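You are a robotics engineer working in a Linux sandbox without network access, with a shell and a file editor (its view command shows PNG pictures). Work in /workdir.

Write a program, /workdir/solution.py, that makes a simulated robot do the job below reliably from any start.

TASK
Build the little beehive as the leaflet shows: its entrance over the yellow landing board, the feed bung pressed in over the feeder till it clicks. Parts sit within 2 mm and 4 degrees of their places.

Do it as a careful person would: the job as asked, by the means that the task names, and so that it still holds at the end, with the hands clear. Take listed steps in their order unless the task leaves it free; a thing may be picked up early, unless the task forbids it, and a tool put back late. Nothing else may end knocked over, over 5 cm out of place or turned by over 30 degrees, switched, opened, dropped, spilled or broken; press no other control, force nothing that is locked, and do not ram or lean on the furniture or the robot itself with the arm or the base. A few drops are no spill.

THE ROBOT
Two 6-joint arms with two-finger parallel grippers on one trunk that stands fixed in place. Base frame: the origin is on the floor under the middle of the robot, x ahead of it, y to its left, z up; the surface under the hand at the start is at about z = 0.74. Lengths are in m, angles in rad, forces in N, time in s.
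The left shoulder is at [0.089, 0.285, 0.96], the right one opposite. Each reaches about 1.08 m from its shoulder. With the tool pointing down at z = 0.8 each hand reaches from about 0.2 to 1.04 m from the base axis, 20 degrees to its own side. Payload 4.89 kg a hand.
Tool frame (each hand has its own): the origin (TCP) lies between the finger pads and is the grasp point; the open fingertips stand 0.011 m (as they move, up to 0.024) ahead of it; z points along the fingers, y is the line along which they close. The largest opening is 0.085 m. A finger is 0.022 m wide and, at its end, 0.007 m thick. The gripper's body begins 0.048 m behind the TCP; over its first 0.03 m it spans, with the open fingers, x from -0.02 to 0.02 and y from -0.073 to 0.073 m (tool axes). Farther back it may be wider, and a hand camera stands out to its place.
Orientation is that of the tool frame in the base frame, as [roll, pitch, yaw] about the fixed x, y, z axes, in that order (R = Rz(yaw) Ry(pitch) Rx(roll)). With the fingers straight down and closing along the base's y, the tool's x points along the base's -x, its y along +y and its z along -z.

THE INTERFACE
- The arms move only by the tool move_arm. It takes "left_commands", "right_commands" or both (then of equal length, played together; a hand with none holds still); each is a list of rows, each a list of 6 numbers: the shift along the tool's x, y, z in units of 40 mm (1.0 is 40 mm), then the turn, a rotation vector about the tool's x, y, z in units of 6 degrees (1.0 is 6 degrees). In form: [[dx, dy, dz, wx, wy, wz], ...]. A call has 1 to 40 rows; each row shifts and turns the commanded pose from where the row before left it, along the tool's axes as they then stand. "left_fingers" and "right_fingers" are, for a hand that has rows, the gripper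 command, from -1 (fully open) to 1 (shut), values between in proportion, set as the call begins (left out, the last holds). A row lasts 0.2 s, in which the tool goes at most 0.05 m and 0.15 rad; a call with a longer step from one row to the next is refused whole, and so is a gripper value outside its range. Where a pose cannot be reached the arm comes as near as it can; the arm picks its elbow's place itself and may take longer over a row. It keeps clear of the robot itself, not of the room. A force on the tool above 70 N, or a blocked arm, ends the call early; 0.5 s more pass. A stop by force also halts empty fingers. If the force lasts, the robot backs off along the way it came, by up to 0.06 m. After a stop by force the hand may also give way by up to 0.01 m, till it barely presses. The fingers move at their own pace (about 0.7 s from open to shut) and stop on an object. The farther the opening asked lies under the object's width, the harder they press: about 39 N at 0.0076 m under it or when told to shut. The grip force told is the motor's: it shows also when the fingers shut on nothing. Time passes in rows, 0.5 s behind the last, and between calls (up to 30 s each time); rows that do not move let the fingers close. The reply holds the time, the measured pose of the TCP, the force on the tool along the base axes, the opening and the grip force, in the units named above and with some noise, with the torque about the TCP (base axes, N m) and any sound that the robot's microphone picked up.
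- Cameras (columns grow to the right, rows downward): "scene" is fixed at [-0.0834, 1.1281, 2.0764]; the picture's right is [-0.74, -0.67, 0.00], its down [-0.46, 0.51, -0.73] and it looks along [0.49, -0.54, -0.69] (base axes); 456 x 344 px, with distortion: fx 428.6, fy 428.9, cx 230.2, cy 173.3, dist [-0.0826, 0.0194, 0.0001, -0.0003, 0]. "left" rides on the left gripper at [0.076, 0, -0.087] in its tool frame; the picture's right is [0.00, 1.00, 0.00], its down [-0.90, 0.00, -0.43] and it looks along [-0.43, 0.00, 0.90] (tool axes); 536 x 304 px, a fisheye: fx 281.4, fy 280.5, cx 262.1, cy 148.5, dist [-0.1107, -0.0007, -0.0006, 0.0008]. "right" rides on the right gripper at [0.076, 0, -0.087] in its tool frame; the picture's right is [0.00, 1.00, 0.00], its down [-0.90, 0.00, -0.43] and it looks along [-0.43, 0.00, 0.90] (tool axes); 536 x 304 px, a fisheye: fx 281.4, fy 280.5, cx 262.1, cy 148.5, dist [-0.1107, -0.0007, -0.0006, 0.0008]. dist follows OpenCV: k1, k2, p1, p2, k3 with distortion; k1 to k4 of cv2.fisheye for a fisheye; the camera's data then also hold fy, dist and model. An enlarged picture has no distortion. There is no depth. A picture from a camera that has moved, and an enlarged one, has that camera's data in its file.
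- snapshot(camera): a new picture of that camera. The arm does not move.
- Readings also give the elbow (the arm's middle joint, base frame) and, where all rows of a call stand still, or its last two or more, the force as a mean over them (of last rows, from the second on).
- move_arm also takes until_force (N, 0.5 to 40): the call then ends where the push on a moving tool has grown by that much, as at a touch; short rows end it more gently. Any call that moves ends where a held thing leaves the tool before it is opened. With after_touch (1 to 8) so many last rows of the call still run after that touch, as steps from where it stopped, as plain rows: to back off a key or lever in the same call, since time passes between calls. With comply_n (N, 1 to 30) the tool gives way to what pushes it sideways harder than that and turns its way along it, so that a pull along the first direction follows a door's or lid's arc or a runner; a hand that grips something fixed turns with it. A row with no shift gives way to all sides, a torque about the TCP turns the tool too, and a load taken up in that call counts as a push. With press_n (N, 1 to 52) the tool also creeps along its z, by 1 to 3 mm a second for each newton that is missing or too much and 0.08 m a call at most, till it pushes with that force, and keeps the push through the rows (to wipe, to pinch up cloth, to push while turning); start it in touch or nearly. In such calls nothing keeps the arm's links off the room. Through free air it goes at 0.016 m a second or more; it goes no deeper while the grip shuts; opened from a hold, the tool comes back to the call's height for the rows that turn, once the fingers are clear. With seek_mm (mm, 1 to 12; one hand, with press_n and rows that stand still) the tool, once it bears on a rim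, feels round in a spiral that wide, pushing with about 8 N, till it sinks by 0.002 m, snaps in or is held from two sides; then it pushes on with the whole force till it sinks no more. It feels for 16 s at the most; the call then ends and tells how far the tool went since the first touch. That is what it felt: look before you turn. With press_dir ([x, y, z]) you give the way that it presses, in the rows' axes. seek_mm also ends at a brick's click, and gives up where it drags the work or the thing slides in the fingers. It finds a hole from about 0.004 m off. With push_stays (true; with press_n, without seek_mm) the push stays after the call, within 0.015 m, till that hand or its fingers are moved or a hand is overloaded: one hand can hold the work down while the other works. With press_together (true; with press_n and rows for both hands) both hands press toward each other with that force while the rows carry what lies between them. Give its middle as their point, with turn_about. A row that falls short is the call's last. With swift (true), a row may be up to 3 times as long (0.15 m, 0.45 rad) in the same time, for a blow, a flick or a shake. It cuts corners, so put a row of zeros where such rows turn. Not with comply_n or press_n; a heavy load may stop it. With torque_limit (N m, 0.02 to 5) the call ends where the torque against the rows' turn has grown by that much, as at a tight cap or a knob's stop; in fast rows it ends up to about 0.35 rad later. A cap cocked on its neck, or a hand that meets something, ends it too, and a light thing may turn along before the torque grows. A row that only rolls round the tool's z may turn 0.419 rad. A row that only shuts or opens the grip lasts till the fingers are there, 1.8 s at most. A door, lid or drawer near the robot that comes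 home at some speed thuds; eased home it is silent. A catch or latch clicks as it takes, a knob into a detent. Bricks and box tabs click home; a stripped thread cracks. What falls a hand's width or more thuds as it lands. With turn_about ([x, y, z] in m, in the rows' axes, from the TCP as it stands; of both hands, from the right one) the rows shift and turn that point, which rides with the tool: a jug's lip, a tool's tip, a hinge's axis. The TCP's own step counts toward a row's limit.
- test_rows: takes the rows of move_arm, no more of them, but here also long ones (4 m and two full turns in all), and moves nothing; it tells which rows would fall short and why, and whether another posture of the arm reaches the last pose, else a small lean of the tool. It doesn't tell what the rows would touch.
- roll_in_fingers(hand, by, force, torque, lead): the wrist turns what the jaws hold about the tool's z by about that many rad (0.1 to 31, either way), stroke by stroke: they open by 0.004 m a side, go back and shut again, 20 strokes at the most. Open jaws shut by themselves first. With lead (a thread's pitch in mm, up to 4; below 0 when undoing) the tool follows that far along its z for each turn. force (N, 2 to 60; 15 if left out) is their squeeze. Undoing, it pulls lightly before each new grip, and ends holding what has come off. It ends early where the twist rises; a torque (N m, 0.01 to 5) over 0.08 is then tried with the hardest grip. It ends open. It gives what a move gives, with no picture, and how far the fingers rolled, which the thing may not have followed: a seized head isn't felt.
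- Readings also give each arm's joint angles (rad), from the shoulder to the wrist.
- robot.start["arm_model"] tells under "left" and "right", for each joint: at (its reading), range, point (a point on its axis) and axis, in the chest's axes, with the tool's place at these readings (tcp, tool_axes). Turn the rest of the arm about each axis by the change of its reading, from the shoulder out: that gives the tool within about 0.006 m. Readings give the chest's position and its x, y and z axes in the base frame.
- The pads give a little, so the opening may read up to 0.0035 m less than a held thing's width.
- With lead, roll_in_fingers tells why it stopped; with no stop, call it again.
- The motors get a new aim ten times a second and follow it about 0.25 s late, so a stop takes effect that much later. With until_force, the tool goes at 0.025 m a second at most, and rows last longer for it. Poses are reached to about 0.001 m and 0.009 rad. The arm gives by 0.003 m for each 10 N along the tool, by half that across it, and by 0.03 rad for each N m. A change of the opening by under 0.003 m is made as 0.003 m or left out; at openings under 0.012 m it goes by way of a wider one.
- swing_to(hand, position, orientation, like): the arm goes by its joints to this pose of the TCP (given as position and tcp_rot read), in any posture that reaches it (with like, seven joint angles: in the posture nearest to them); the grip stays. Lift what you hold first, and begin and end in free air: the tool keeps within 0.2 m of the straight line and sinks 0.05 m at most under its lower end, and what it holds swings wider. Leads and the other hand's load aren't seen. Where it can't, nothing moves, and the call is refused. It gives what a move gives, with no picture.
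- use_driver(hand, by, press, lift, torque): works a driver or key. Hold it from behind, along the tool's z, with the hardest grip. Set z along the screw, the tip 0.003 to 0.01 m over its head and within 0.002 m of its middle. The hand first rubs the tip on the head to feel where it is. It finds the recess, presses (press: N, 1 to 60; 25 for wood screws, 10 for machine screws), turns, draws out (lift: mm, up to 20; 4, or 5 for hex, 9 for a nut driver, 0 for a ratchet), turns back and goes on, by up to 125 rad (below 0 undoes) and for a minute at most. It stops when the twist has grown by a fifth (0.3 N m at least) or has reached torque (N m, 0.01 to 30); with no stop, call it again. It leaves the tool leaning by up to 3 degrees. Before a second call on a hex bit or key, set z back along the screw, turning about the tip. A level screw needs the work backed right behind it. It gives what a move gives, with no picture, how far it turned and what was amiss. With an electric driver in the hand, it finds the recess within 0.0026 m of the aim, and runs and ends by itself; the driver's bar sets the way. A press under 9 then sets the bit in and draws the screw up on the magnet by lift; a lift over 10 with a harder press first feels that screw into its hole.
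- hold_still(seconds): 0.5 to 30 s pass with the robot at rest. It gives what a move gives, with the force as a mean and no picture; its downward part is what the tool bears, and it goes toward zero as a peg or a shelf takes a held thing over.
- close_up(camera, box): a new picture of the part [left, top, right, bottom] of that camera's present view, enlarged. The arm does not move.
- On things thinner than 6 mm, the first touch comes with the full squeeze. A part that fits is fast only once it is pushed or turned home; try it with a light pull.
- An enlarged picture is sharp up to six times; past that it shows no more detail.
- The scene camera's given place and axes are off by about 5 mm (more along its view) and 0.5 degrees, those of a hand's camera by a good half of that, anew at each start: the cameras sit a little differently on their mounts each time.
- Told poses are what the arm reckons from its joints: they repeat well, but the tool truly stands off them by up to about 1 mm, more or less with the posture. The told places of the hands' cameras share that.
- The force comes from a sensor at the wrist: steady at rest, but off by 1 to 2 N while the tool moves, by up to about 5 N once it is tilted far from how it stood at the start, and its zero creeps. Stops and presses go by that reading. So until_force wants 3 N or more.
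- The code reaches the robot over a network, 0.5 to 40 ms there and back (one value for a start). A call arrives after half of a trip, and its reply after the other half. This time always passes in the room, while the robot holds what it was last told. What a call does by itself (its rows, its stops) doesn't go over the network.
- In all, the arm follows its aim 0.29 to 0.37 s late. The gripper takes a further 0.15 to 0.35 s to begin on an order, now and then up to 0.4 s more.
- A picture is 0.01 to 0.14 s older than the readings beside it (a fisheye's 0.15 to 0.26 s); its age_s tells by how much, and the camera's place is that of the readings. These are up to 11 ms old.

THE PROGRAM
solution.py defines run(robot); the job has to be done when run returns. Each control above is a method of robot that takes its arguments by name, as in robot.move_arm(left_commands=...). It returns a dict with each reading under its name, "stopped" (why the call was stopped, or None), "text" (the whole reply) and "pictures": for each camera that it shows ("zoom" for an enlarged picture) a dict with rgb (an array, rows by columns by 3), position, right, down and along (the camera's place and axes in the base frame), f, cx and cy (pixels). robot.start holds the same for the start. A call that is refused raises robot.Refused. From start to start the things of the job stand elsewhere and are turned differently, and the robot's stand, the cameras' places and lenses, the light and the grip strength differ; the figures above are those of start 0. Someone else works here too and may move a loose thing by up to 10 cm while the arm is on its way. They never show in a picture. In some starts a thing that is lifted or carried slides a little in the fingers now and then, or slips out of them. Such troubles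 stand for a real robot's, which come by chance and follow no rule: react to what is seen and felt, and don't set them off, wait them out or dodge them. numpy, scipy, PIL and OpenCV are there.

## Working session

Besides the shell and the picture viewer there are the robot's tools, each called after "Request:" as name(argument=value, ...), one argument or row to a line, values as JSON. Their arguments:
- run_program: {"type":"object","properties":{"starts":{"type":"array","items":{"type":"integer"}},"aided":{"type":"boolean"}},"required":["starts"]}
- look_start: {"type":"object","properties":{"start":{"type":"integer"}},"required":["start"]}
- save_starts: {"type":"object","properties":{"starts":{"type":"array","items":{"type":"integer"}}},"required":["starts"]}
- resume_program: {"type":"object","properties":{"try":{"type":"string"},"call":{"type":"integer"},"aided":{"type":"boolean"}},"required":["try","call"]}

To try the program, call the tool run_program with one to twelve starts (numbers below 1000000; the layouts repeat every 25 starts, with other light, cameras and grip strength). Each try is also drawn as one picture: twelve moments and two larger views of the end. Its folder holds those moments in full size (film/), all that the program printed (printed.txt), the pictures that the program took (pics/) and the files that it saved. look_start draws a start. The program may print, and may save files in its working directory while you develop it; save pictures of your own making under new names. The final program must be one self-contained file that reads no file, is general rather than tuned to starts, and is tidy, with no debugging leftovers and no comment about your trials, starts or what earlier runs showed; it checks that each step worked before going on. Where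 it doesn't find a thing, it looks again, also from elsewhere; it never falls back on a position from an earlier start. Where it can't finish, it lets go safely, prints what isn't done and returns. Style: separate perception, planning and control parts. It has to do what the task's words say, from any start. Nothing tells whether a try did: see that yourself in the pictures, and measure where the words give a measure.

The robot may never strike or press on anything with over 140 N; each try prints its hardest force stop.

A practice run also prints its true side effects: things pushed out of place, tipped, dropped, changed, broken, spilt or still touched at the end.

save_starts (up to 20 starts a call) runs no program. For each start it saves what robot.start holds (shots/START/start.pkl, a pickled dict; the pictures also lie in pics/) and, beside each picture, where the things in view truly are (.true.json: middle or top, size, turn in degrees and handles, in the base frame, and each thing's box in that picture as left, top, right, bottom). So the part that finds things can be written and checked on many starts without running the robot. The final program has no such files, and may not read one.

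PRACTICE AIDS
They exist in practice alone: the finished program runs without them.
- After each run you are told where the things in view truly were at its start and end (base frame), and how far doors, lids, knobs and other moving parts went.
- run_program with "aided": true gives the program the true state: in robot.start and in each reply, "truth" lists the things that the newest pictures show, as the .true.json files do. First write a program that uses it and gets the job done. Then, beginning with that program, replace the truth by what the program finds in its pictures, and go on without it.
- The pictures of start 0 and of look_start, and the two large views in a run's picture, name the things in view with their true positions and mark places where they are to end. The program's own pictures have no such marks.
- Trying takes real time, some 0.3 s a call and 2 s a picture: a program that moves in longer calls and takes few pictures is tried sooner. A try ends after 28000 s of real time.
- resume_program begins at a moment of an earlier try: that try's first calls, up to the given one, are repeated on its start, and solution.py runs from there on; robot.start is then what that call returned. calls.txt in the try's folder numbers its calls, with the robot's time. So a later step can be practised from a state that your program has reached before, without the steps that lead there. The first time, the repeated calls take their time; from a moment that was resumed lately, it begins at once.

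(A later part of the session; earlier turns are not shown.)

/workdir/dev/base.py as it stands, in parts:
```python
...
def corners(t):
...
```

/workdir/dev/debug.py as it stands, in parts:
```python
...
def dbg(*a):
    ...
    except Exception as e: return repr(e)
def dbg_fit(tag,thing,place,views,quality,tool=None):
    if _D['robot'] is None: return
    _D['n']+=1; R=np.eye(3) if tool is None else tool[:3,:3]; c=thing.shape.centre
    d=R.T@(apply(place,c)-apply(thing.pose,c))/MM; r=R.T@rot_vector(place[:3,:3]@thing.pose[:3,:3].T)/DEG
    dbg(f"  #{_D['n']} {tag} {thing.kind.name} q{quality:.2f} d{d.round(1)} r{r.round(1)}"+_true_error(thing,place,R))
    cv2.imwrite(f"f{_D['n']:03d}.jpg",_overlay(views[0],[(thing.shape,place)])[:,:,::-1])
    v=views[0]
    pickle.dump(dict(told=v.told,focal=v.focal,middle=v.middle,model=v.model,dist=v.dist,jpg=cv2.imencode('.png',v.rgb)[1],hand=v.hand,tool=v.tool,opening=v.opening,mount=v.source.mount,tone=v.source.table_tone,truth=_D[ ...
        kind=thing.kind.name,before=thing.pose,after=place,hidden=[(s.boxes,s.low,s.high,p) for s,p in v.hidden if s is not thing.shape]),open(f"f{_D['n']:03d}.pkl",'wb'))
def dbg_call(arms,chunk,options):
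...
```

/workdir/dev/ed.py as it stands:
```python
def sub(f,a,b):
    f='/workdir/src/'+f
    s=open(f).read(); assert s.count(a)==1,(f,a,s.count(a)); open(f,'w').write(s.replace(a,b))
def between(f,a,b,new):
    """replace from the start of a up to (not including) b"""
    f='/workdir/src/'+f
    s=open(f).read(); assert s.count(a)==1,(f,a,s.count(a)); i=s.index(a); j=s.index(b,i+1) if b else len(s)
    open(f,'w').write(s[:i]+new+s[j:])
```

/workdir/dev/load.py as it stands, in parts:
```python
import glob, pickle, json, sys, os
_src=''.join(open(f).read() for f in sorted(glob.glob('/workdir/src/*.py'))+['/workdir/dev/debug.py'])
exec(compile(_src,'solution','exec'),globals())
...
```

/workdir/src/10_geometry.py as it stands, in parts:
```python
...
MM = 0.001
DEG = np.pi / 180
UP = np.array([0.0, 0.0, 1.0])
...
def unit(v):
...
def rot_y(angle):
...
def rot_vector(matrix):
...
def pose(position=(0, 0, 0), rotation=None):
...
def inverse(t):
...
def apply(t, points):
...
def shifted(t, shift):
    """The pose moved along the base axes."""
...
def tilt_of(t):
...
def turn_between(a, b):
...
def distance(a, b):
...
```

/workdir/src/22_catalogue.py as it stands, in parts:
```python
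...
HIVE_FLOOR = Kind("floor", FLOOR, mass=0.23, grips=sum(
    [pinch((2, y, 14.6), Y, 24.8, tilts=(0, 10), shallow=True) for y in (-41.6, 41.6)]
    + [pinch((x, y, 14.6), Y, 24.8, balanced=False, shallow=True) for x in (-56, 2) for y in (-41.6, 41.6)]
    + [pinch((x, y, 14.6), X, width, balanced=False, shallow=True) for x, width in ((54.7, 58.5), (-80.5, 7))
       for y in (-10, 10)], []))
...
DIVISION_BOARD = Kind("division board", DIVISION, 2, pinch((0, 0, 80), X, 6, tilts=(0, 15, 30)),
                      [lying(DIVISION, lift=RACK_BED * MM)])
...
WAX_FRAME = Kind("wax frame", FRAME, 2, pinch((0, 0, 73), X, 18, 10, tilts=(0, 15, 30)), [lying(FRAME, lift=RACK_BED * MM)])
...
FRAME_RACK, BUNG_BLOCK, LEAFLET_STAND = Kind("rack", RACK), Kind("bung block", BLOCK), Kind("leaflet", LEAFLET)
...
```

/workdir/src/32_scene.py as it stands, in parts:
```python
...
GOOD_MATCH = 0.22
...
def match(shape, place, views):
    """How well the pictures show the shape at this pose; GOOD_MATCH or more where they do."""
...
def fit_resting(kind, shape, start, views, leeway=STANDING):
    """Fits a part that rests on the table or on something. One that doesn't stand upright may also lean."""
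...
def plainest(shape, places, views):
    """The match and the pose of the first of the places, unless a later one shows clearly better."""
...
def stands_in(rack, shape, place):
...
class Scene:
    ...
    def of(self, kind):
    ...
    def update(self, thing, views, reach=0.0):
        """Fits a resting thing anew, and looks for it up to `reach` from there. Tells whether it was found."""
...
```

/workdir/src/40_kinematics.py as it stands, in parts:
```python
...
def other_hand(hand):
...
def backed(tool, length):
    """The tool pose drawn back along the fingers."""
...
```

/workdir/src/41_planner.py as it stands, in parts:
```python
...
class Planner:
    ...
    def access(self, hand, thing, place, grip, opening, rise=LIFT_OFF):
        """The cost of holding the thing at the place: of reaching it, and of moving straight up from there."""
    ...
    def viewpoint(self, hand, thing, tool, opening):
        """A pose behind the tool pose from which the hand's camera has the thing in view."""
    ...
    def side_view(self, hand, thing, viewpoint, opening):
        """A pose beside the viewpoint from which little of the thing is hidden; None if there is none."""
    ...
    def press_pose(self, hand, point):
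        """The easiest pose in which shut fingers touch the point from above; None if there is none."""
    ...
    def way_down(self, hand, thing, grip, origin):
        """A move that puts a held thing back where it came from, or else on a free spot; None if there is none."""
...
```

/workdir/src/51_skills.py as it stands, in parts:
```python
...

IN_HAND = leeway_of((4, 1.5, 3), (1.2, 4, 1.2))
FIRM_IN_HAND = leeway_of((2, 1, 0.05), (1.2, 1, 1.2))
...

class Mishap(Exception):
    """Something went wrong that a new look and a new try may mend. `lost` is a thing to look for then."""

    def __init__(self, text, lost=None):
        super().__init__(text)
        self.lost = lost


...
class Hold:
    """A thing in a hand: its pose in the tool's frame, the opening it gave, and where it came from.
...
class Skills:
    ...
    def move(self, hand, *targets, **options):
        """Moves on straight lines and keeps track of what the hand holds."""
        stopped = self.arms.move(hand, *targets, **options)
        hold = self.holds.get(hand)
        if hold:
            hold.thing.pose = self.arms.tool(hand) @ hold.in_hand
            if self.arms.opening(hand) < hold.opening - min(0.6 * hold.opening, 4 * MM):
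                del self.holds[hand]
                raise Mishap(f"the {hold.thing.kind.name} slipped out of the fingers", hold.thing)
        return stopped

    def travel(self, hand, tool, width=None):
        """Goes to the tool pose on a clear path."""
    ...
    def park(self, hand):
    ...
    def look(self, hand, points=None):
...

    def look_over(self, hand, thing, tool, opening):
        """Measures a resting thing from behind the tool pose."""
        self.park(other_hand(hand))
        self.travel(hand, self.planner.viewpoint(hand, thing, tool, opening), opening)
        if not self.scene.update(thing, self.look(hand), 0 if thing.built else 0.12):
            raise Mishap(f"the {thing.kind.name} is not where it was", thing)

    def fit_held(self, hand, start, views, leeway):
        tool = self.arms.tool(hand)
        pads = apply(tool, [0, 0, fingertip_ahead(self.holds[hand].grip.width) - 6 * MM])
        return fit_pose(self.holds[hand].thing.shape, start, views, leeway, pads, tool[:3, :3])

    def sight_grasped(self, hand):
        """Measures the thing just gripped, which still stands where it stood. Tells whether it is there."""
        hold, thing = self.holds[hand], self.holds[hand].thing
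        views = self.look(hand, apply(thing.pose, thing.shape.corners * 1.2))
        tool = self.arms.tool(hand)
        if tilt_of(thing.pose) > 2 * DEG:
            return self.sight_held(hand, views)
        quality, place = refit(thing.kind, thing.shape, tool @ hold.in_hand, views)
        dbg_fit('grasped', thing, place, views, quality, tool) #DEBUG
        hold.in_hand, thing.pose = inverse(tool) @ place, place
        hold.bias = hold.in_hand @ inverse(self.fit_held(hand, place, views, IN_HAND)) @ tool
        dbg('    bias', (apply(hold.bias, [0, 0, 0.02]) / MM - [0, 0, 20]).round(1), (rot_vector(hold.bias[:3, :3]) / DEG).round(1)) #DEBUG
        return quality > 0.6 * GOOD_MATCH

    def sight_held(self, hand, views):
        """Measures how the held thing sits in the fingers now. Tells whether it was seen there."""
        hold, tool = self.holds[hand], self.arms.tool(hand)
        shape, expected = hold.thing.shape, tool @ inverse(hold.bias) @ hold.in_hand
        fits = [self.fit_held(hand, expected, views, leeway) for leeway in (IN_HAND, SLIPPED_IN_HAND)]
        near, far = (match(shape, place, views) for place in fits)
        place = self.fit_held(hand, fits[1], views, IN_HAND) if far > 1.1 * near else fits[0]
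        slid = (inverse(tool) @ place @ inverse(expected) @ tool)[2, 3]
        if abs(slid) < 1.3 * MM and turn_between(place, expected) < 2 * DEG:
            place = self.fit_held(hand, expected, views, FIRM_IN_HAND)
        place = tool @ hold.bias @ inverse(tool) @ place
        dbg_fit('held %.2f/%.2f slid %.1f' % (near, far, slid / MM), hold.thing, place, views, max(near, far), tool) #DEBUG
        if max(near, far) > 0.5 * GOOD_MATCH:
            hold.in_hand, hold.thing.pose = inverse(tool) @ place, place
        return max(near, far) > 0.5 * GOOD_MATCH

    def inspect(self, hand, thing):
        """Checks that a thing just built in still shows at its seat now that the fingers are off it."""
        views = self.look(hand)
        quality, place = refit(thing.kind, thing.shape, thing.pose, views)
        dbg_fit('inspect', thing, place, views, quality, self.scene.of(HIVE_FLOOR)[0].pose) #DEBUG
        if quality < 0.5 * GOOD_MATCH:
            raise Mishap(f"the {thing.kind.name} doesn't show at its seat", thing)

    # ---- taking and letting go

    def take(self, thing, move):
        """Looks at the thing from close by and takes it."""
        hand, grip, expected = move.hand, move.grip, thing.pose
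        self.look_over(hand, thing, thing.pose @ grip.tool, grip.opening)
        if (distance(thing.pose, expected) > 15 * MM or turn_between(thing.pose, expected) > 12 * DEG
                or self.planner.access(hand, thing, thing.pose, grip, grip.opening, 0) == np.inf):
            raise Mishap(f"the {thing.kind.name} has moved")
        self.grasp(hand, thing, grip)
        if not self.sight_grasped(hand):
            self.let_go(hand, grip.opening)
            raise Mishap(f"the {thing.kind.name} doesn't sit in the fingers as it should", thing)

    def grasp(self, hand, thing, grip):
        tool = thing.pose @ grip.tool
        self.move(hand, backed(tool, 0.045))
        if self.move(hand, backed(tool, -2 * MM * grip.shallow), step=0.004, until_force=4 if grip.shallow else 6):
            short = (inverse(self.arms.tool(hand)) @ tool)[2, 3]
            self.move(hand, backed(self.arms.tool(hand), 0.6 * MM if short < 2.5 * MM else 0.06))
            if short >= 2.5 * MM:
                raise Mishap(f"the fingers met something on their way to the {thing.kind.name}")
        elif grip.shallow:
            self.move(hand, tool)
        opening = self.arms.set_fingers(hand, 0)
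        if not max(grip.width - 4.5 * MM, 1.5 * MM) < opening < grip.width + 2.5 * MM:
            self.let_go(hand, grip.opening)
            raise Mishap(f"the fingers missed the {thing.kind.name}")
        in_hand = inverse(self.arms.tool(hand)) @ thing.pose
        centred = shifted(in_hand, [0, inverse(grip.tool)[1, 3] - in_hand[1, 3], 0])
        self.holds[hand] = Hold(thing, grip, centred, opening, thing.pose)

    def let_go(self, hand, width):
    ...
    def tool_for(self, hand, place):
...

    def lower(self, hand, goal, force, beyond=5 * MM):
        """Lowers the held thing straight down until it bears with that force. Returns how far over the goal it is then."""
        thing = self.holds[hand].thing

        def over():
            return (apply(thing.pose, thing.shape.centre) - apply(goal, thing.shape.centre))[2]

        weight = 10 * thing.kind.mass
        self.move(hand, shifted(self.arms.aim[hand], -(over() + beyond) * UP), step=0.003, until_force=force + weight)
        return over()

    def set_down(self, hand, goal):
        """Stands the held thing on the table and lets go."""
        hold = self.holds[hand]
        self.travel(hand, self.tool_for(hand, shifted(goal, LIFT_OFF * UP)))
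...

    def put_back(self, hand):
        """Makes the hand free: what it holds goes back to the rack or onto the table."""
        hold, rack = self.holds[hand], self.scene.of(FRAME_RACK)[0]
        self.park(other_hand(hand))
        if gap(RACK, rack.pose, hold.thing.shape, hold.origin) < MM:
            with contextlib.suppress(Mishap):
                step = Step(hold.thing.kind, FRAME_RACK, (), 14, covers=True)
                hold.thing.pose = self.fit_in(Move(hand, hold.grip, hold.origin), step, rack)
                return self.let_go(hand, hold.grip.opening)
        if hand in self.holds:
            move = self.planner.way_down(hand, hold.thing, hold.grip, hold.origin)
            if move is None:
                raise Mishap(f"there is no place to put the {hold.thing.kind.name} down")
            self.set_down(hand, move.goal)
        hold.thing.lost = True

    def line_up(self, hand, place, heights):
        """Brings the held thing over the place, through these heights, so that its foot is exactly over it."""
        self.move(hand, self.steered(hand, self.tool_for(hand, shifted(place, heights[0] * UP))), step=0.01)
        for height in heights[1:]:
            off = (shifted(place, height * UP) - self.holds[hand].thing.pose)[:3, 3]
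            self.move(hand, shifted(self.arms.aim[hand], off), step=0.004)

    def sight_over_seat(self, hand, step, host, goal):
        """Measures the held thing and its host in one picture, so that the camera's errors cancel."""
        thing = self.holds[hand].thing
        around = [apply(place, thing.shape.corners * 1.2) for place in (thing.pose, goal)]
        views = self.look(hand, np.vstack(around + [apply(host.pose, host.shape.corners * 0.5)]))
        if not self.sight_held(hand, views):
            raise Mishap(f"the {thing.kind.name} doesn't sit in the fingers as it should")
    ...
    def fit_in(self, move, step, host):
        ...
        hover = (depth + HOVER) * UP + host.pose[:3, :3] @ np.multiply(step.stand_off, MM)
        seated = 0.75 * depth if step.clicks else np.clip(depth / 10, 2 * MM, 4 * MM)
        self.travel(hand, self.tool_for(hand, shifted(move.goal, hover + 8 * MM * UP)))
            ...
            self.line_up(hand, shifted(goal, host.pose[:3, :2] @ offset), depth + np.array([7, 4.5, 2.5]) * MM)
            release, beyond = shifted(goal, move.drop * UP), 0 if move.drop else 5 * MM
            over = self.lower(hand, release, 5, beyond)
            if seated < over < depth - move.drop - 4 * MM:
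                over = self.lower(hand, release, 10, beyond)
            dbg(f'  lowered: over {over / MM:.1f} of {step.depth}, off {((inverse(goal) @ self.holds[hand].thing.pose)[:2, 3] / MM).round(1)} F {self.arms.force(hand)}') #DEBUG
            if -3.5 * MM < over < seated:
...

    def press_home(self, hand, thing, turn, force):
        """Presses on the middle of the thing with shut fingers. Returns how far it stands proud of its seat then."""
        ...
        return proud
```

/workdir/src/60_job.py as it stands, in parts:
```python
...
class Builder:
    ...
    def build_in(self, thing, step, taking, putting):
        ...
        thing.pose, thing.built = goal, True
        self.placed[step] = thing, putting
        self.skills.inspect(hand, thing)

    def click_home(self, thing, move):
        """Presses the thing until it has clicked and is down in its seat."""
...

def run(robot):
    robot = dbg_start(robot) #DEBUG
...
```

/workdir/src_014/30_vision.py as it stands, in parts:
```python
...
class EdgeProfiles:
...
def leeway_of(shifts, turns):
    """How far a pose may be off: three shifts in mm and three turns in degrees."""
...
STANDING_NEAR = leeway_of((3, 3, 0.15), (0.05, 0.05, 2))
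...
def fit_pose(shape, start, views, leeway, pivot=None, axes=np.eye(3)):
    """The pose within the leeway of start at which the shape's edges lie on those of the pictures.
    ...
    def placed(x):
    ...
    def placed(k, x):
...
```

```bash
cd /workdir/dev; cat > /tmp/e1.py <<'EOF'
import sys; sys.path.insert(0,'/workdir/dev')
from ed import *
F='51_skills.py'
between(F,'IN_HAND = leeway_of((4, 1.5, 3)','class Mishap','''AS_GRIPPED = leeway_of((2, 0.7, 0.1), (0.05, 0.05, 0.3))
GRIPPED_ASIDE = leeway_of((9, 2, 0.1), (0.05, 0.05, 2))
FIRM_IN_HAND = leeway_of((0.5, 0.5, 0.05), (0.8, 0.3, 0.3))
LOOSE_IN_HAND = leeway_of((4, 1, 4), (1, 4, 0.5))
SLID_IN_HAND = leeway_of((14, 1.5, 12), (1.5, 18, 1))
HOVER = 10 * MM
SEARCH_OFFSETS = MM * np.array([(0, 0), (0, 0), (1.3, 0), (-1.3, 0), (0, 1.3), (0, -1.3),
                                (1.6, 1.6), (-1.6, -1.6), (1.6, -1.6), (-1.6, 1.6)])


''')
sub(F,'''                del self.holds[hand]
                raise''','''                del self.holds[hand]
                self.arms.move(hand, shifted(self.arms.aim[hand], 0.03 * UP), width=hold.grip.opening)
                raise''')
between(F,'    def look_over(','    def fit_held(','''    def look_over(self, hand, thing, tool, opening):
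        """Measures a resting thing from the side and from behind the tool pose."""
        self.park(other_hand(hand))
        behind, views = self.planner.viewpoint(hand, thing, tool, opening), []
        for station in (self.planner.side_view(hand, thing, behind, opening), behind):
            if station is not None:
                self.travel(hand, station, opening)
                views = self.look(hand) + views
        if not self.scene.update(thing, views, 0 if thing.built else 0.12):
            raise Mishap(f"the {thing.kind.name} is not where it was", thing)

''')
between(F,'    def sight_grasped(','    # ---- taking and letting go','''    def sight_grasped(self, hand):
        """Measures the thing just gripped, which still stands where it stood. Tells whether it is there."""
        hold, thing = self.holds[hand], self.holds[hand].thing
        views = self.look(hand, apply(thing.pose, thing.shape.corners * 1.2))
        if tilt_of(thing.pose) > 2 * DEG:
            return self.sight_held(hand, views)
        tool = self.arms.tool(hand)
        closing = unit(tool[:3, 1] * [1, 1, 0])
        level = np.c_[np.cross(closing, UP), closing, UP]
        quality, place = plainest(thing.shape, [fit_pose(thing.shape, tool @ hold.in_hand, views, leeway, tool[:3, 3], level)
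                                                for leeway in (AS_GRIPPED, GRIPPED_ASIDE)], views)
        dbg_fit('grasped', thing, place, views, quality, tool, hold) #DEBUG
        hold.in_hand, thing.pose = inverse(tool) @ place, place
        hold.bias = hold.in_hand @ inverse(self.fit_held(hand, place, views, LOOSE_IN_HAND)) @ tool
        dbg('    bias', (apply(hold.bias, [0, 0, 0.02]) / MM - [0, 0, 20]).round(1), (rot_vector(hold.bias[:3, :3]) / DEG).round(1)) #DEBUG
        return quality > 0.6 * GOOD_MATCH

    def sight_held(self, hand, views):
        """Measures how the held thing sits in the fingers now. Tells whether it was seen there."""
        hold, tool = self.holds[hand], self.arms.tool(hand)
        expected = tool @ inverse(hold.bias) @ hold.in_hand
        fits = [self.fit_held(hand, expected, views, leeway) for leeway in (FIRM_IN_HAND, LOOSE_IN_HAND, SLID_IN_HAND)]
        fits[2] = self.fit_held(hand, fits[2], views, LOOSE_IN_HAND)
        quality, place = plainest(hold.thing.shape, fits, views)
        tag = 'held' + ''.join(' %.2f%s' % (match(hold.thing.shape, f, views), '*' * (f is place)) for f in fits) #DEBUG
        place = tool @ hold.bias @ inverse(tool) @ place
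        dbg_fit(tag, hold.thing, place, views, quality, tool, hold) #DEBUG
        if quality > 0.5 * GOOD_MATCH:
            hold.in_hand, hold.thing.pose = inverse(tool) @ place, place
        return quality > 0.5 * GOOD_MATCH

    def inspect(self, hand, thing):
        """Checks that a thing just built in still shows at its seat now that the fingers are off it."""
        views = self.look(hand)
        place = fit_resting(thing.kind, thing.shape, thing.pose, views, STANDING_NEAR)
        quality = match(thing.shape, place, views)
        dbg_fit('inspect', thing, place, views, quality, self.scene.of(HIVE_FLOOR)[0].pose) #DEBUG
        if quality < 0.5 * GOOD_MATCH:
            raise Mishap(f"the {thing.kind.name} doesn't show at its seat", thing)

''')
sub(F,'''        if (distance(thing.pose, expected) > 15 * MM or turn_between(thing.pose, expected) > 12 * DEG
                or self.planner.access(hand, thing, thing.pose, grip, grip.opening, 0) == np.inf):
            raise Mishap(f"the {thing.kind.name} has moved")
''','''        if distance(thing.pose, expected) > 15 * MM or turn_between(thing.pose, expected) > 12 * DEG:
            raise Mishap(f"the {thing.kind.name} has moved")
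        if self.planner.access(hand, thing, thing.pose, grip, grip.opening, 0) == np.inf:
            raise Mishap(f"the {thing.kind.name} needs another grip")
''')
sub(F,'''        in_hand = inverse(self.arms.tool(hand)) @ thing.pose
        centred = shifted(in_hand, [0, inverse(grip.tool)[1, 3] - in_hand[1, 3], 0])
        self.holds[hand] = Hold(thing, grip, centred, opening, thing.pose)
''','''        slack = inverse(self.arms.tool(hand)) @ tool
        left_by_pads = pose(slack[:3, 3] * [1, 0, 1], rot_y(rot_vector(slack[:3, :3])[1]))
        self.holds[hand] = Hold(thing, grip, left_by_pads @ inverse(grip.tool), opening, thing.pose)
''')
between(F,'    def lower(','    def set_down(','''    def lower(self, hand, goal, force, beyond=5 * MM, step=3 * MM):
        """Lowers the held thing straight down until it bears with that force, or is `beyond` the goal.
        Returns how far over the goal it is then, and whether it bears."""
        thing = self.holds[hand].thing

        def over():
            return (apply(thing.pose, thing.shape.centre) - apply(goal, thing.shape.centre))[2]

        weight = 10 * thing.kind.mass
        bears = self.move(hand, shifted(self.arms.aim[hand], -(over() + beyond) * UP), step=step, until_force=force + weight)
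        return over(), bool(bears)

    def sink(self, hand, goal, depth, beyond, seated):
        """Lowers the held thing into an opening `depth` deep, most gently past the rim.
        Returns how far over the goal it stops."""
        if depth > 12 * MM:
            over, bears = self.lower(hand, goal, 3, 3 * MM - depth, MM)
            if bears:
                return over
        over, bears = self.lower(hand, goal, 5, beyond)
        if bears and seated < over < depth - 4 * MM:
            over, _ = self.lower(hand, goal, 11, beyond)
        return over

''')
between(F,'    def put_back(','    def line_up(','''    def put_back(self, hand):
        """Makes the hand free: what it holds goes back to the rack or onto the table."""
        hold = self.holds[hand]
        self.park(other_hand(hand))
        if hold.thing.kind in (WAX_FRAME, DIVISION_BOARD) and self.put_in_rack(hand):
            return
        move = self.planner.way_down(hand, hold.thing, hold.grip, hold.origin)
        if move is None:
            raise Mishap(f"there is no place to put the {hold.thing.kind.name} down")
        self.set_down(hand, move.goal)

    def put_in_rack(self, hand):
        """Stands the held thing where it stood in the rack. Tells whether it went in."""
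        hold, rack = self.holds[hand], self.scene.of(FRAME_RACK)[0]
        if not stands_in(rack, hold.thing.shape, hold.origin):
            return False
        self.travel(hand, self.tool_for(hand, shifted(hold.origin, 0.03 * UP)))
        for aside in (0, 2, -2, 4, -4):
            self.sight_held(hand, self.look(hand))
            goal = shifted(hold.origin, aside * MM * rack.pose[:3, 0])
            self.line_up(hand, goal, np.array([24, 19]) * MM)
            if self.lower(hand, goal, 5)[0] < 9 * MM:
                self.let_go(hand, hold.grip.opening)
                hold.thing.pose = goal
                return True
            self.move(hand, shifted(self.arms.aim[hand], 12 * MM * UP), step=0.005)
        return False

''')
sub(F,'seated = 0.75 * depth if step.clicks','seated = depth / 2 if step.clicks')
sub(F,'''            release, beyond = shifted(goal, move.drop * UP), 0 if move.drop else 5 * MM
            over = self.lower(hand, release, 5, beyond)
            if seated < over < depth - move.drop - 4 * MM:
                over = self.lower(hand, release, 10, beyond)
''','''            over = self.sink(hand, shifted(goal, move.drop * UP), depth - move.drop, 0 if move.drop else 5 * MM, seated)
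''')
between(F,'    def press_home(',None,'''    def press_home(self, hand, thing, force):
        """Presses on the middle of the thing with shut fingers. Returns how far it stands proud of its seat then."""
        tool = self.planner.press_pose(hand, apply(thing.pose, [0, 0, thing.shape.corners[-1, 2]]))
        if tool is None:
            raise Mishap(f"the {thing.kind.name} is out of reach")
        self.park(other_hand(hand))
        self.travel(hand, shifted(tool, 0.03 * UP), 0)
        self.move(hand, shifted(tool, -0.022 * UP), step=0.002, until_force=force)
        proud = (self.arms.tool(hand) - tool)[2, 3]
        dbg(f'  pressed to {proud / MM:.1f}', self.arms.clicks) #DEBUG
        self.move(hand, shifted(tool, 0.02 * UP), backed(shifted(tool, 0.02 * UP), 0.06))
        return proud


''')
J='60_job.py'
sub(J,'self.placed[step] = thing, putting','self.placed[step] = thing, hand')
between(J,'    def click_home(','def run(','''    def click_home(self, thing, hand):
        """Presses the thing until it has clicked and is down in its seat."""
        for force in (34, 40):
            proud = self.skills.press_home(hand, thing, force)
            if self.arms.clicks > self.clicks_before and abs(proud) < 4 * MM:
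                return True
        if abs(proud) > 1.5 * MM:
            raise Mishap(f"the {thing.kind.name} doesn't click home", thing)
        return True


''')
s=open('/workdir/dev/debug.py').read()
s=s.replace("def dbg_fit(tag,thing,place,views,quality,tool=None):","def dbg_fit(tag,thing,place,views,quality,tool=None,hold=None):")
s=s.replace("kind=thing.kind.name,before","tag=tag,hold=hold and dict(bias=hold.bias,width=hold.grip.width,in_hand=hold.in_hand),more=[dict(told=w.told,focal=w.focal,middle=w.middle,model=w.model,dist=w.dist,jpg=cv2.imencode('.png',w.rgb)[1],hand=w.hand,tool=w.tool,opening=w.opening) for w in views[1:]],\n        kind=thing.kind.name,before")
open('/workdir/dev/debug.py','w').write(s)
EOF
python3 /tmp/e1.py && cd /workdir && ./build.sh && grep -n "IN_HAND" src/*.py | head -20; grep -n -i "slip\|MISHAP" runs/016_start2*/log.txt | head -30; du -sh runs; df -h /workdir | tail -1
```

```text
src/51_skills.py:7:FIRM_IN_HAND = leeway_of((0.5, 0.5, 0.05), (0.8, 0.3, 0.3))
src/51_skills.py:8:LOOSE_IN_HAND = leeway_of((4, 1, 4), (1, 4, 0.5))
src/51_skills.py:9:SLID_IN_HAND = leeway_of((14, 1.5, 12), (1.5, 18, 1))
src/51_skills.py:135:        hold.bias = hold.in_hand @ inverse(self.fit_held(hand, place, views, LOOSE_IN_HAND)) @ tool
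src/51_skills.py:143:        fits = [self.fit_held(hand, expected, views, leeway) for leeway in (FIRM_IN_HAND, LOOSE_IN_HAND, SLID_IN_HAND)]
src/51_skills.py:144:        fits[2] = self.fit_held(hand, fits[2], views, LOOSE_IN_HAND)
runs/016_start26/log.txt:112:MISHAP the feed bung doesn't click home 648.5
runs/016_start26/log.txt:116:MISHAP the feed bung doesn't click home 705.4
runs/016_start26/log.txt:120:MISHAP the feed bung doesn't click home 761.8
runs/016_start26/log.txt:124:MISHAP the feed bung doesn't click home 820.4
runs/016_start26/log.txt:128:MISHAP the feed bung doesn't click home 880.0
runs/016_start26/log.txt:132:MISHAP the feed bung doesn't click home 938.9
runs/016_start26/log.txt:136:MISHAP the feed bung doesn't click home 999.7
runs/016_start26/log.txt:140:MISHAP the feed bung doesn't click home 1058.7
runs/016_start26/log.txt:144:MISHAP the feed bung doesn't click home 1118.3
runs/016_start26/log.txt:148:MISHAP the feed bung doesn't click home 1176.4
runs/016_start26/log.txt:152:MISHAP the feed bung doesn't click home 1235.8
runs/016_start26/log.txt:156:MISHAP the feed bung doesn't click home 1296.9
runs/016_start27/log.txt:1:MISHAP the rack with the frames is not to be seen 27.6
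runs/016_start27/log.txt:21:MISHAP the fingers missed the mesh screen 158.6
runs/016_start27/log.txt:24:MISHAP the mesh screen has moved 162.1
runs/016_start28/log.txt:57:MISHAP the division board slipped out of the fingers 342.7
runs/016_start28/log.txt:107:MISHAP the division board doesn't go in 502.6
runs/016_start28/log.txt:137:MISHAP the fingers met something on their way to the division board 690.7
runs/016_start28/log.txt:140:MISHAP the fingers met something on their way to the division board 698.1
runs/016_start28/log.txt:209:MISHAP the crown board is not where it was 1014.6
runs/016_start28/log.txt:214:MISHAP there is no way to move the feed bung 1061.8
runs/016_start28/log.txt:215:MISHAP there is no way to move the feed bung 1061.8
runs/016_start28/log.txt:217:MISHAP there is no way to move the feed bung 1118.9
runs/016_start28/log.txt:219:MISHAP there is no way to move the feed bung 1178.2
runs/016_start28/log.txt:221:MISHAP there is no way to move the feed bung 1239.2
runs/016_start28/log.txt:223:MISHAP there is no way to move the feed bung 1299.3
runs/016_start28/log.txt:225:MISHAP there is no way to move the feed bung 1359.4
runs/016_start28/log.txt:228:MISHAP there is no way to move the feed bung 1419.8
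runs/016_start28/log.txt:230:MISHAP there is no way to move the feed bung 1478.9
runs/016_start28/log.txt:232:MISHAP there is no way to move the feed bung 1540.3
1.1G	runs
/dev/vda        252G  2.5G   79G   4% /
```

```bash
cd /workdir; sed -n 1,40p runs/016_start29/log.txt | cut -c1-200; grep -n "" runs/016_start29/moves.txt | sed -n 8,40p | cut -c1-220
```

```text
  locate body q0.39 (needs 0.13) [0.873 0.342 0.74 ]
  locate roof q0.46 (needs 0.13) [ 0.877 -0.147  0.74 ]
  locate floor q0.38 (needs 0.13) [0.869 0.098 0.74 ]
  locate crown board q0.38 (needs 0.13) [ 0.703 -0.15   0.74 ]
  locate feeder q0.29 (needs 0.13) [0.688 0.125 0.74 ]
  locate mesh screen q0.40 (needs 0.13) [0.657 0.024 0.74 ]
  locate feed bung q0.42 (needs 0.13) [ 0.807 -0.315  0.74 ]
  locate cell plug q0.30 (needs 0.13) [ 0.592 -0.178  0.74 ]
  locate entrance slide q0.51 (needs 0.13) [0.679 0.504 0.765]
  locate bung block q0.37 (needs 0.13) [ 0.695 -0.326  0.74 ]
cams [-2.6  1.7  1.7 -0.3 -0.2  0.2] [-3.1  1.2 -2.2 -0.1  0.1 -0.2] 16 wall -0.63 real 111
site [0.68 0.1 ] 90
shift feeder left to [0.845 0.5  ] cost 0.0
  #1 update feeder q0.25 d[ 0.5 -0.2 -0.1] r[ 0.   0.  -0.3] | err[ 0.7 -0.4 -0.1] yaw -0.2 tilt 0
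  #2 grasped feeder q0.13 d[-0.6 -2.3 -0. ] r[ 0.1 -0.  -1.8] | err[-0.8 -1.   0.1] yaw 1.6 tilt 0
    bias [ 0.1 -1.2 -2.4] [ 0.1  0.2 -1.7]
  #3 held 0.54/0.54 slid -0.1 feeder q0.54 d[-0.   0.  -0.1] r[ 0.  0. -0.] | err[-0.2 -0.2  0.1] yaw 2.0 tilt 0
shift mesh screen right to [ 0.72  -0.425] cost 0.0
  #4 update mesh screen q0.45 d[0.2 0.5 0.1] r[ 0.  -0.   0.3] | err[-0.   0.1  0.1] yaw -0.3 tilt 0
  #5 grasped mesh screen q0.53 d[-0.5  1.7 -0.1] r[-0.  0. -0.] | err[-1.3  0.7 -0.2] yaw -0.2 tilt 0
    bias [-0.5  0.1  2. ] [0.2 0.5 0. ]
MISHAP the mesh screen slipped out of the fingers 114.6
  locate rack q0.03 (needs 0.31) [ 0.717 -0.479  0.74 ]
  locate mesh screen q0.34 (needs 0.13) [ 0.665 -0.022  0.74 ]
shift mesh screen right to [ 0.67  -0.425] cost 0.0
  #6 update mesh screen q0.41 d[-0.   0.4  0. ] r[-0.  -0.   0.1] | err[-0.1  0.6  0.1] yaw -0.0 tilt 0
  #7 grasped mesh screen q0.51 d[-0.6  1.1 -0.1] r[-0.   0.   0.2] | err[-0.5  0.7 -0.2] yaw -0.2 tilt 0
    bias [-0.5  0.1  1.9] [ 0.3 -0.1  0.1]
  #8 held 0.47/0.49 slid 0.0 mesh screen q0.49 d[ 0.1 -0.4 -0.1] r[-0.2 -0.5  0.1] | err[-1.1  0.3  0.4] yaw -0.2 tilt 0
shift floor left to [0.68 0.1 ] cost 0.1
  #9 update floor q0.51 d[ 0.5 -0.6 -0.1] r[-0.   0.  -0.1] | err[-0.2 -0.5 -0.2] yaw -0.4 tilt 0
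  #10 grasped floor q0.37 d[ 0.  -0.2  0.1] r[-0. -0. -0.] | err[0.4 0.2 0.2] yaw -0.4 tilt 0
    bias [-0.2  0.1  0.4] [0.4 0.5 0.2]
MISHAP the floor slipped out of the fingers 202.9
MISHAP the left hand fell short (stopped in row 5 (left hand): the held thing left the tool; the commanded pose is now the measured one) 204.7
  locate rack q0.08 (needs 0.31) [0.847 0.065 0.74 ]
  locate floor q0.37 (needs 0.13) [0.872 0.099 0.74 ]
shift floor left to [0.68 0.1 ] cost 0.1
  #11 update floor q0.46 d[ 0.2  0.3 -0.1] r[-0.   0.  -0.1] | err[-0.2  0.1 -0.2] yaw -0.4 tilt 0
  #12 grasped floor q0.45 d[-0.2 -1.3  0.1] r[-0.  -0.   0.1] | err[-0.6 -0.2  0.4] yaw -0.5 tilt 0
8:12.1 right 8 {'left_fingers': -1.0, 'right_fingers': -1.0} [0.8497, -0.1192, 1.0799] F [-0.2, -0.4, -0.4] [0.05, -0.05, 0.0] w 0.0853 0.1  
9:17.3 left 13 {'left_fingers': -1.0, 'right_fingers': -1.0} [0.759, 0.2318, 0.9904] F [-0.9, -0.7, 0.2] [0.1, -0.12, 0.02] w 0.0853 0.0  
10:17.3 right 13 {'left_fingers': -1.0, 'right_fingers': -1.0} [0.7582, -0.2681, 0.9906] F [0.9, 0.0, -0.1] [0.01, 0.15, -0.02] w 0.0853 0.1  
11:24.0 left 25 {'left_fingers': -1.0, 'right_fingers': -1.0} [0.7593, 0.2692, 0.9903] F [0.4, -0.1, -0.1] [0.03, 0.04, 0.01] w 0.0853 0.0  
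12:24.0 right 25 {'left_fingers': -1.0, 'right_fingers': -1.0} [0.7586, -0.2309, 0.9909] F [-0.8, -0.3, 0.5] [0.02, -0.13, -0.02] w 0.0853 0.0  
13:28.3 left 13 {} [0.4803, 0.3608, 1.08] F [-0.1, -0.8, 0.1] [0.16, -0.01, 0.0] w 0.0853 0.1  
14:28.3 right 13 {} [0.4798, -0.3587, 1.0801] F [0.2, -0.3, 0.0] [0.05, 0.05, 0.0] w 0.0853 0.1  
15:63.1 left 19 {'left_fingers': 0.48235294117647065} [0.6885, 0.1263, 0.9527] F [-0.5, -0.1, -0.4] [0.02, -0.07, 0.0] w 0.022 0.0  
16:65.7 left 2 {} [0.6888, 0.1257, 0.8883] F [-0.2, -0.3, 0.0] [0.05, -0.02, 0.01] w 0.022 0.1  
17:68.8 left 12 {'until_force': 6} [0.689, 0.1258, 0.8427] F [-0.2, -0.3, -0.3] [0.06, -0.02, 0.0] w 0.022 0.0  
18:70.7 left 2 {'left_fingers': 1.0} [0.6892, 0.1259, 0.8427] F [0.3, 0.1, 0.2] [0.01, -0.01, 0.0] w 0.006 38.3  
19:73.9 left 7 {'until_force': 15} [0.6886, 0.1259, 0.8677] F [-0.1, 0.0, -2.0] [0.01, -0.02, 0.0] w 0.006 37.9  
20:82.6 left 29 {} [0.8436, 0.5, 0.8676] F [0.3, -0.4, -1.9] [0.07, 0.05, -0.01] w 0.006 38.0  
21:84.7 left 1 {} [0.8448, 0.5009, 0.8633] F [-0.2, -0.2, -1.9] [0.05, -0.04, 0.0] w 0.006 37.7  
22:87.2 left 10 {'until_force': 3.0} [0.8445, 0.5001, 0.8429] F [-0.5, 0.1, -1.0] [0.0, -0.07, 0.0] w 0.006 38.3 stopped in row 10 (left hand): the force on the tool changed by as much as was asked; the commanded pose no
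23:88.7 left 2 {'left_fingers': 0.48235294117647065} [0.8446, 0.5002, 0.8429] F [-0.2, -0.2, 0.3] [0.06, -0.04, 0.0] w 0.022 0.2  
24:90.2 left 4 {} [0.8445, 0.5003, 0.8725] F [-0.5, 0.0, -1.0] [0.01, -0.07, 0.0] w 0.022 0.0  
25:91.2 left 2 {} [0.8445, 0.5003, 0.9234] F [0.2, -0.5, -0.8] [0.08, 0.01, -0.01] w 0.022 0.1  
26:97.0 left 19 {} [0.4799, 0.3617, 1.08] F [0.1, -0.4, -0.6] [0.08, 0.01, -0.01] w 0.022 0.0  
27:101.6 right 14 {'right_fingers': 0.5764705882352941} [0.6558, 0.0251, 0.8734] F [0.0, -0.4, 0.1] [0.04, -0.01, 0.01] w 0.018 0.1  
28:104.0 right 2 {} [0.6562, 0.025, 0.8156] F [0.4, -0.2, 0.2] [0.02, 0.06, 0.01] w 0.018 0.1  
29:107.1 right 12 {'until_force': 6} [0.6561, 0.0255, 0.7701] F [0.2, -0.4, 0.4] [0.05, 0.03, 0.02] w 0.018 0.0  
30:108.8 right 2 {'right_fingers': 1.0} [0.6561, 0.0255, 0.7702] F [0.1, -0.1, 0.4] [-0.01, 0.01, 0.01] w 0.0047 35.9  
31:112.1 right 7 {'until_force': 15} [0.6563, 0.0253, 0.7959] F [0.1, 0.0, -1.1] [-0.01, 0.01, -0.01] w 0.0047 35.2  
32:114.6 right 23 {} [0.6735, -0.1016, 0.8154] F [0.0, -0.2, -0.2] [0.03, 0.02, 0.01] w 0.0 29.3 stopped in row 8 (right hand): the held thing left the tool; the commanded pose is now the measured one 
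33:118.1 right 13 {} [0.4809, -0.3613, 1.0796] F [0.3, -0.1, -0.7] [0.01, 0.06, 0.01] w 0.0 29.3  
34:121.0 left 10 {'left_fingers': -1.0, 'right_fingers': -1.0} [0.6902, 0.4913, 1.0401] F [-0.6, -0.7, -0.8] [0.11, -0.09, 0.0] w 0.0853 0.0  
35:121.0 right 10 {'left_fingers': -1.0, 'right_fingers': -1.0} [0.6892, -0.0703, 1.0391] F [-0.3, -0.6, 0.2] [0.07, -0.04, 0.0] w 0.0848 0.0  
36:124.3 left 8 {'left_fingers': -1.0, 'right_fingers': -1.0} [0.6897, 0.1911, 1.0396] F [-0.5, 0.1, -0.4] [-0.01, -0.07, 0.01] w 0.0853 0.0  
37:124.3 right 8 {'left_fingers': -1.0, 'right_fingers': -1.0} [0.6905, -0.3105, 1.0393] F [0.2, -0.4, -0.2] [0.05, 0.04, 0.0] w 0.0848 0.0  
38:127.4 left 6 {'left_fingers': -1.0, 'right_fingers': -1.0} [0.8898, 0.1913, 1.0396] F [0.0, 0.3, -0.6] [-0.04, -0.02, 0.0] w 0.0853 0.0  
39:127.4 right 6 {'left_fingers': -1.0, 'right_fingers': -1.0} [0.8905, -0.3301, 1.0377] F [-0.3, -0.6, -0.4] [0.06, -0.05, 0.01] w 0.0848 0.0  
40:130.7 left 8 {'left_fingers': -1.0, 'right_fingers': -1.0} [0.8901, 0.4537, 1.0398] F [-0.2, 0.0, -0.1] [0.01, -0.04, -0.01] w 0.0853 0.2  
```

```bash
cd /workdir; grep -n -B3 -A2 "left the tool" runs/016_start2[89]/moves.txt | cut -c1-260; grep -n -B3 -A2 "^342.7\|^202.9" runs/016_start2[89]/moves.txt | cut -c1-260; sed -n 40,200p runs/016_start29/log.txt | grep -v "#\|bias" | cut -c1-150 | head -40
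```

```text
runs/016_start28/moves.txt-109-335.0 left 2 {} [0.719, 0.202, 0.8978] F [0.0, -0.2, 0.9] [0.02, 0.01, 0.02] w 0.018 0.0  
runs/016_start28/moves.txt-110-338.0 left 12 {'until_force': 6} [0.7192, 0.2016, 0.8523] F [-0.1, -0.1, 0.7] [0.0, -0.02, 0.02] w 0.018 0.0  
runs/016_start28/moves.txt-111-339.4 left 2 {'left_fingers': 1.0} [0.7192, 0.2016, 0.8524] F [-0.1, -0.2, 0.5] [0.0, -0.01, 0.02] w 0.006 40.7  
runs/016_start28/moves.txt:112:342.7 left 7 {'until_force': 15} [0.7194, 0.2016, 0.8776] F [0.2, 0.1, 0.0] [-0.03, 0.04, -0.01] w 0.0 34.0 stopped in row 7 (left hand): the held thing left the tool; the commanded pose is now the measured one 
runs/016_start28/moves.txt-113-345.7 left 11 {} [0.4802, 0.3602, 1.0808] F [0.2, 0.2, 0.2] [-0.03, 0.02, 0.0] w 0.0 33.3  
runs/016_start28/moves.txt-114-348.3 left 10 {'left_fingers': -1.0, 'right_fingers': -1.0} [0.6912, 0.4902, 1.0421] F [0.1, -0.3, 0.5] [0.03, 0.02, 0.01] w 0.0852 0.0  
--
runs/016_start29/moves.txt-29-107.1 right 12 {'until_force': 6} [0.6561, 0.0255, 0.7701] F [0.2, -0.4, 0.4] [0.05, 0.03, 0.02] w 0.018 0.0  
runs/016_start29/moves.txt-30-108.8 right 2 {'right_fingers': 1.0} [0.6561, 0.0255, 0.7702] F [0.1, -0.1, 0.4] [-0.01, 0.01, 0.01] w 0.0047 35.9  
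runs/016_start29/moves.txt-31-112.1 right 7 {'until_force': 15} [0.6563, 0.0253, 0.7959] F [0.1, 0.0, -1.1] [-0.01, 0.01, -0.01] w 0.0047 35.2  
runs/016_start29/moves.txt:32:114.6 right 23 {} [0.6735, -0.1016, 0.8154] F [0.0, -0.2, -0.2] [0.03, 0.02, 0.01] w 0.0 29.3 stopped in row 8 (right hand): the held thing left the tool; the commanded pose is now the measured one 
runs/016_start29/moves.txt-33-118.1 right 13 {} [0.4809, -0.3613, 1.0796] F [0.3, -0.1, -0.7] [0.01, 0.06, 0.01] w 0.0 29.3  
runs/016_start29/moves.txt-34-121.0 left 10 {'left_fingers': -1.0, 'right_fingers': -1.0} [0.6902, 0.4913, 1.0401] F [-0.6, -0.7, -0.8] [0.11, -0.09, 0.0] w 0.0853 0.0  
--
runs/016_start29/moves.txt-63-198.9 left 1 {} [0.8295, 0.0863, 0.7792] F [-0.2, 0.1, -0.1] [0.0, -0.04, 0.01] w 0.0372 0.1  
runs/016_start29/moves.txt-64-200.6 left 2 {'left_fingers': 1.0} [0.8296, 0.0863, 0.7794] F [-0.3, -0.2, 0.4] [0.11, -0.32, 0.0] w 0.0255 38.7  
runs/016_start29/moves.txt-65-202.9 left 7 {'until_force': 15} [0.8299, 0.0861, 0.7834] F [-1.7, 0.7, 5.5] [0.01, -0.02, -0.02] w 0.0 29.0 stopped in row 3 (left hand): the force on the tool changed by as much as was asked; the commanded pose now li 
runs/016_start29/moves.txt:66:204.7 left 18 {} [0.7851, 0.1218, 0.819] F [-0.3, -0.3, -0.1] [0.04, -0.05, 0.0] w 0.0 30.2 stopped in row 5 (left hand): the held thing left the tool; the commanded pose is now the measured one 
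runs/016_start29/moves.txt-67-209.0 left 16 {} [0.4796, 0.3597, 1.0805] F [-0.3, -0.8, -0.1] [0.13, -0.04, 0.01] w 0.0 30.0  
runs/016_start29/moves.txt-68-211.9 left 7 {'left_fingers': -1.0, 'right_fingers': -1.0} [0.6102, 0.3992, 1.0505] F [-0.6, 0.0, 0.0] [0.01, -0.09, 0.01] w 0.0848 0.1  
runs/016_start28/moves.txt-109-335.0 left 2 {} [0.719, 0.202, 0.8978] F [0.0, -0.2, 0.9] [0.02, 0.01, 0.02] w 0.018 0.0  
runs/016_start28/moves.txt-110-338.0 left 12 {'until_force': 6} [0.7192, 0.2016, 0.8523] F [-0.1, -0.1, 0.7] [0.0, -0.02, 0.02] w 0.018 0.0  
runs/016_start28/moves.txt-111-339.4 left 2 {'left_fingers': 1.0} [0.7192, 0.2016, 0.8524] F [-0.1, -0.2, 0.5] [0.0, -0.01, 0.02] w 0.006 40.7  
runs/016_start28/moves.txt:112:342.7 left 7 {'until_force': 15} [0.7194, 0.2016, 0.8776] F [0.2, 0.1, 0.0] [-0.03, 0.04, -0.01] w 0.0 34.0 stopped in row 7 (left hand): the held thing left the tool; the commanded pose is now the measured one 
runs/016_start28/moves.txt-113-345.7 left 11 {} [0.4802, 0.3602, 1.0808] F [0.2, 0.2, 0.2] [-0.03, 0.02, 0.0] w 0.0 33.3  
runs/016_start28/moves.txt-114-348.3 left 10 {'left_fingers': -1.0, 'right_fingers': -1.0} [0.6912, 0.4902, 1.0421] F [0.1, -0.3, 0.5] [0.03, 0.02, 0.01] w 0.0852 0.0  
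--
runs/016_start29/moves.txt-62-198.1 left 12 {'until_force': 4} [0.8297, 0.0863, 0.7772] F [-0.7, -0.6, 0.1] [0.09, -0.11, 0.0] w 0.0372 0.0  
runs/016_start29/moves.txt-63-198.9 left 1 {} [0.8295, 0.0863, 0.7792] F [-0.2, 0.1, -0.1] [0.0, -0.04, 0.01] w 0.0372 0.1  
runs/016_start29/moves.txt-64-200.6 left 2 {'left_fingers': 1.0} [0.8296, 0.0863, 0.7794] F [-0.3, -0.2, 0.4] [0.11, -0.32, 0.0] w 0.0255 38.7  
runs/016_start29/moves.txt:65:202.9 left 7 {'until_force': 15} [0.8299, 0.0861, 0.7834] F [-1.7, 0.7, 5.5] [0.01, -0.02, -0.02] w 0.0 29.0 stopped in row 3 (left hand): the force on the tool changed by as much as was asked; the commanded pose now li 
runs/016_start29/moves.txt-66-204.7 left 18 {} [0.7851, 0.1218, 0.819] F [-0.3, -0.3, -0.1] [0.04, -0.05, 0.0] w 0.0 30.2 stopped in row 5 (left hand): the held thing left the tool; the commanded pose is now the measured one 
runs/016_start29/moves.txt-67-209.0 left 16 {} [0.4796, 0.3597, 1.0805] F [-0.3, -0.8, -0.1] [0.13, -0.04, 0.01] w 0.0 30.0  
STEP mesh screen right tilt 0 cost 0.8 t=277.3
  lowered: over 0.5 of 6, off [-1.1  0.6] F [-0.1 -0.9  1.2]
STEP body left tilt 0 cost 0.3 t=313.0
  lowered: over -0.0 of 6, off [0.3 0. ] F [-2.1  0.7  5.2]
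STEP entrance slide right tilt 0 cost 1.8 t=359.5
MISHAP the entrance slide has moved 367.2
STEP entrance slide right tilt 0 cost 1.8 t=367.2
MISHAP the entrance slide has moved 372.5
  hive q0.32 moved [ 0.3  0.3 -0.1]
  locate rack q0.03 (needs 0.32) [ 0.715 -0.48   0.74 ]
STEP entrance slide right tilt 0 cost 1.8 t=405.7
MISHAP the entrance slide has moved 425.8
  hive q0.31 moved [ 0.1  0.  -0.1]
  locate rack q0.03 (needs 0.30) [0.687 0.657 0.74 ]
STEP entrance slide right tilt 0 cost 1.8 t=460.2
MISHAP the entrance slide has moved 481.9
  hive q0.37 moved [-0.4  0.   0. ]
  locate rack q0.02 (needs 0.31) [ 0.716 -0.48   0.74 ]
STEP entrance slide right tilt 0 cost 1.8 t=515.9
MISHAP the entrance slide has moved 528.9
```

```bash
cd /workdir/dev; (python3 pl.py 10 11 > /tmp/p1.txt 2>&1 &) ; python3 pl.py 14 23; sleep 5; cat /tmp/p1.txt
```

```text
14 | 36s | site [ 0.76 -0.02] 180 | aside mes l0:0.0[0.7 0.2] | flo l10:1.6 | mes l0:0.8 | bod l15:1.9 | over l2:4.5 | ent r38:3.2 NOROUTE | div l0:0.3 | fee l0:0.6 | wax l0:2.3d3 | wax l0:1.9 | wax l15:3.6d10 | cro r0:0.3 | fee r0:1.3 | cel r0:1.5 | roo r15:1.8
23 | 23s | site [0.74 0.08] 90 | aside mes r15:2.3[ 0.75 -0.45] | aside fee r0:2.3[ 0.9  -0.42] | flo l10:2.1 | mes r15:1.6 | bod l0:0.8 | over l17:4.2 | ent r45:3.2 NOROUTE | div l0:0.0 | fee r10:1.3 | wax l0:2.0d3 | wax l0:1.4 | wax l0:2.7d10 | cro l0:1.1 | fee r15:2.2 | cel r0:1.3 | roo r30:3.5
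10 | 29s | site [0.72 0.08] 90 | aside mes r0:1.0 NOROUTE[ 0.7  -0.45] | aside fee r0:0.4[ 0.87 -0.42] | flo l10:2.7 | mes r15:1.2 | bod l0:0.2 | over l17:3.5 | ent r45:2.5 | div l0:0.0 | fee r10:0.9 | wax l0:2.0d3 | wax l0:1.4 | wax l0:2.8d10 | cro r0:0.9 | fee r15:1.8 | cel r0:1.3 | roo r15:1.2
11 | 27s | site [0.76 0.06] 90 | aside mes r0:0.8[ 0.85 -0.42] | flo l10:2.7 | mes r0:0.6 | bod l0:0.6 | over l17:4.5 | ent r45:3.5 NOROUTE | div l0:0.0 | fee l0:0.6 | wax l0:2.0d3 | wax l0:1.4 | wax l0:2.8d10 | cro l0:0.7 | fee r15:1.9 | cel r0:1.3 | roo r15:0.9
```

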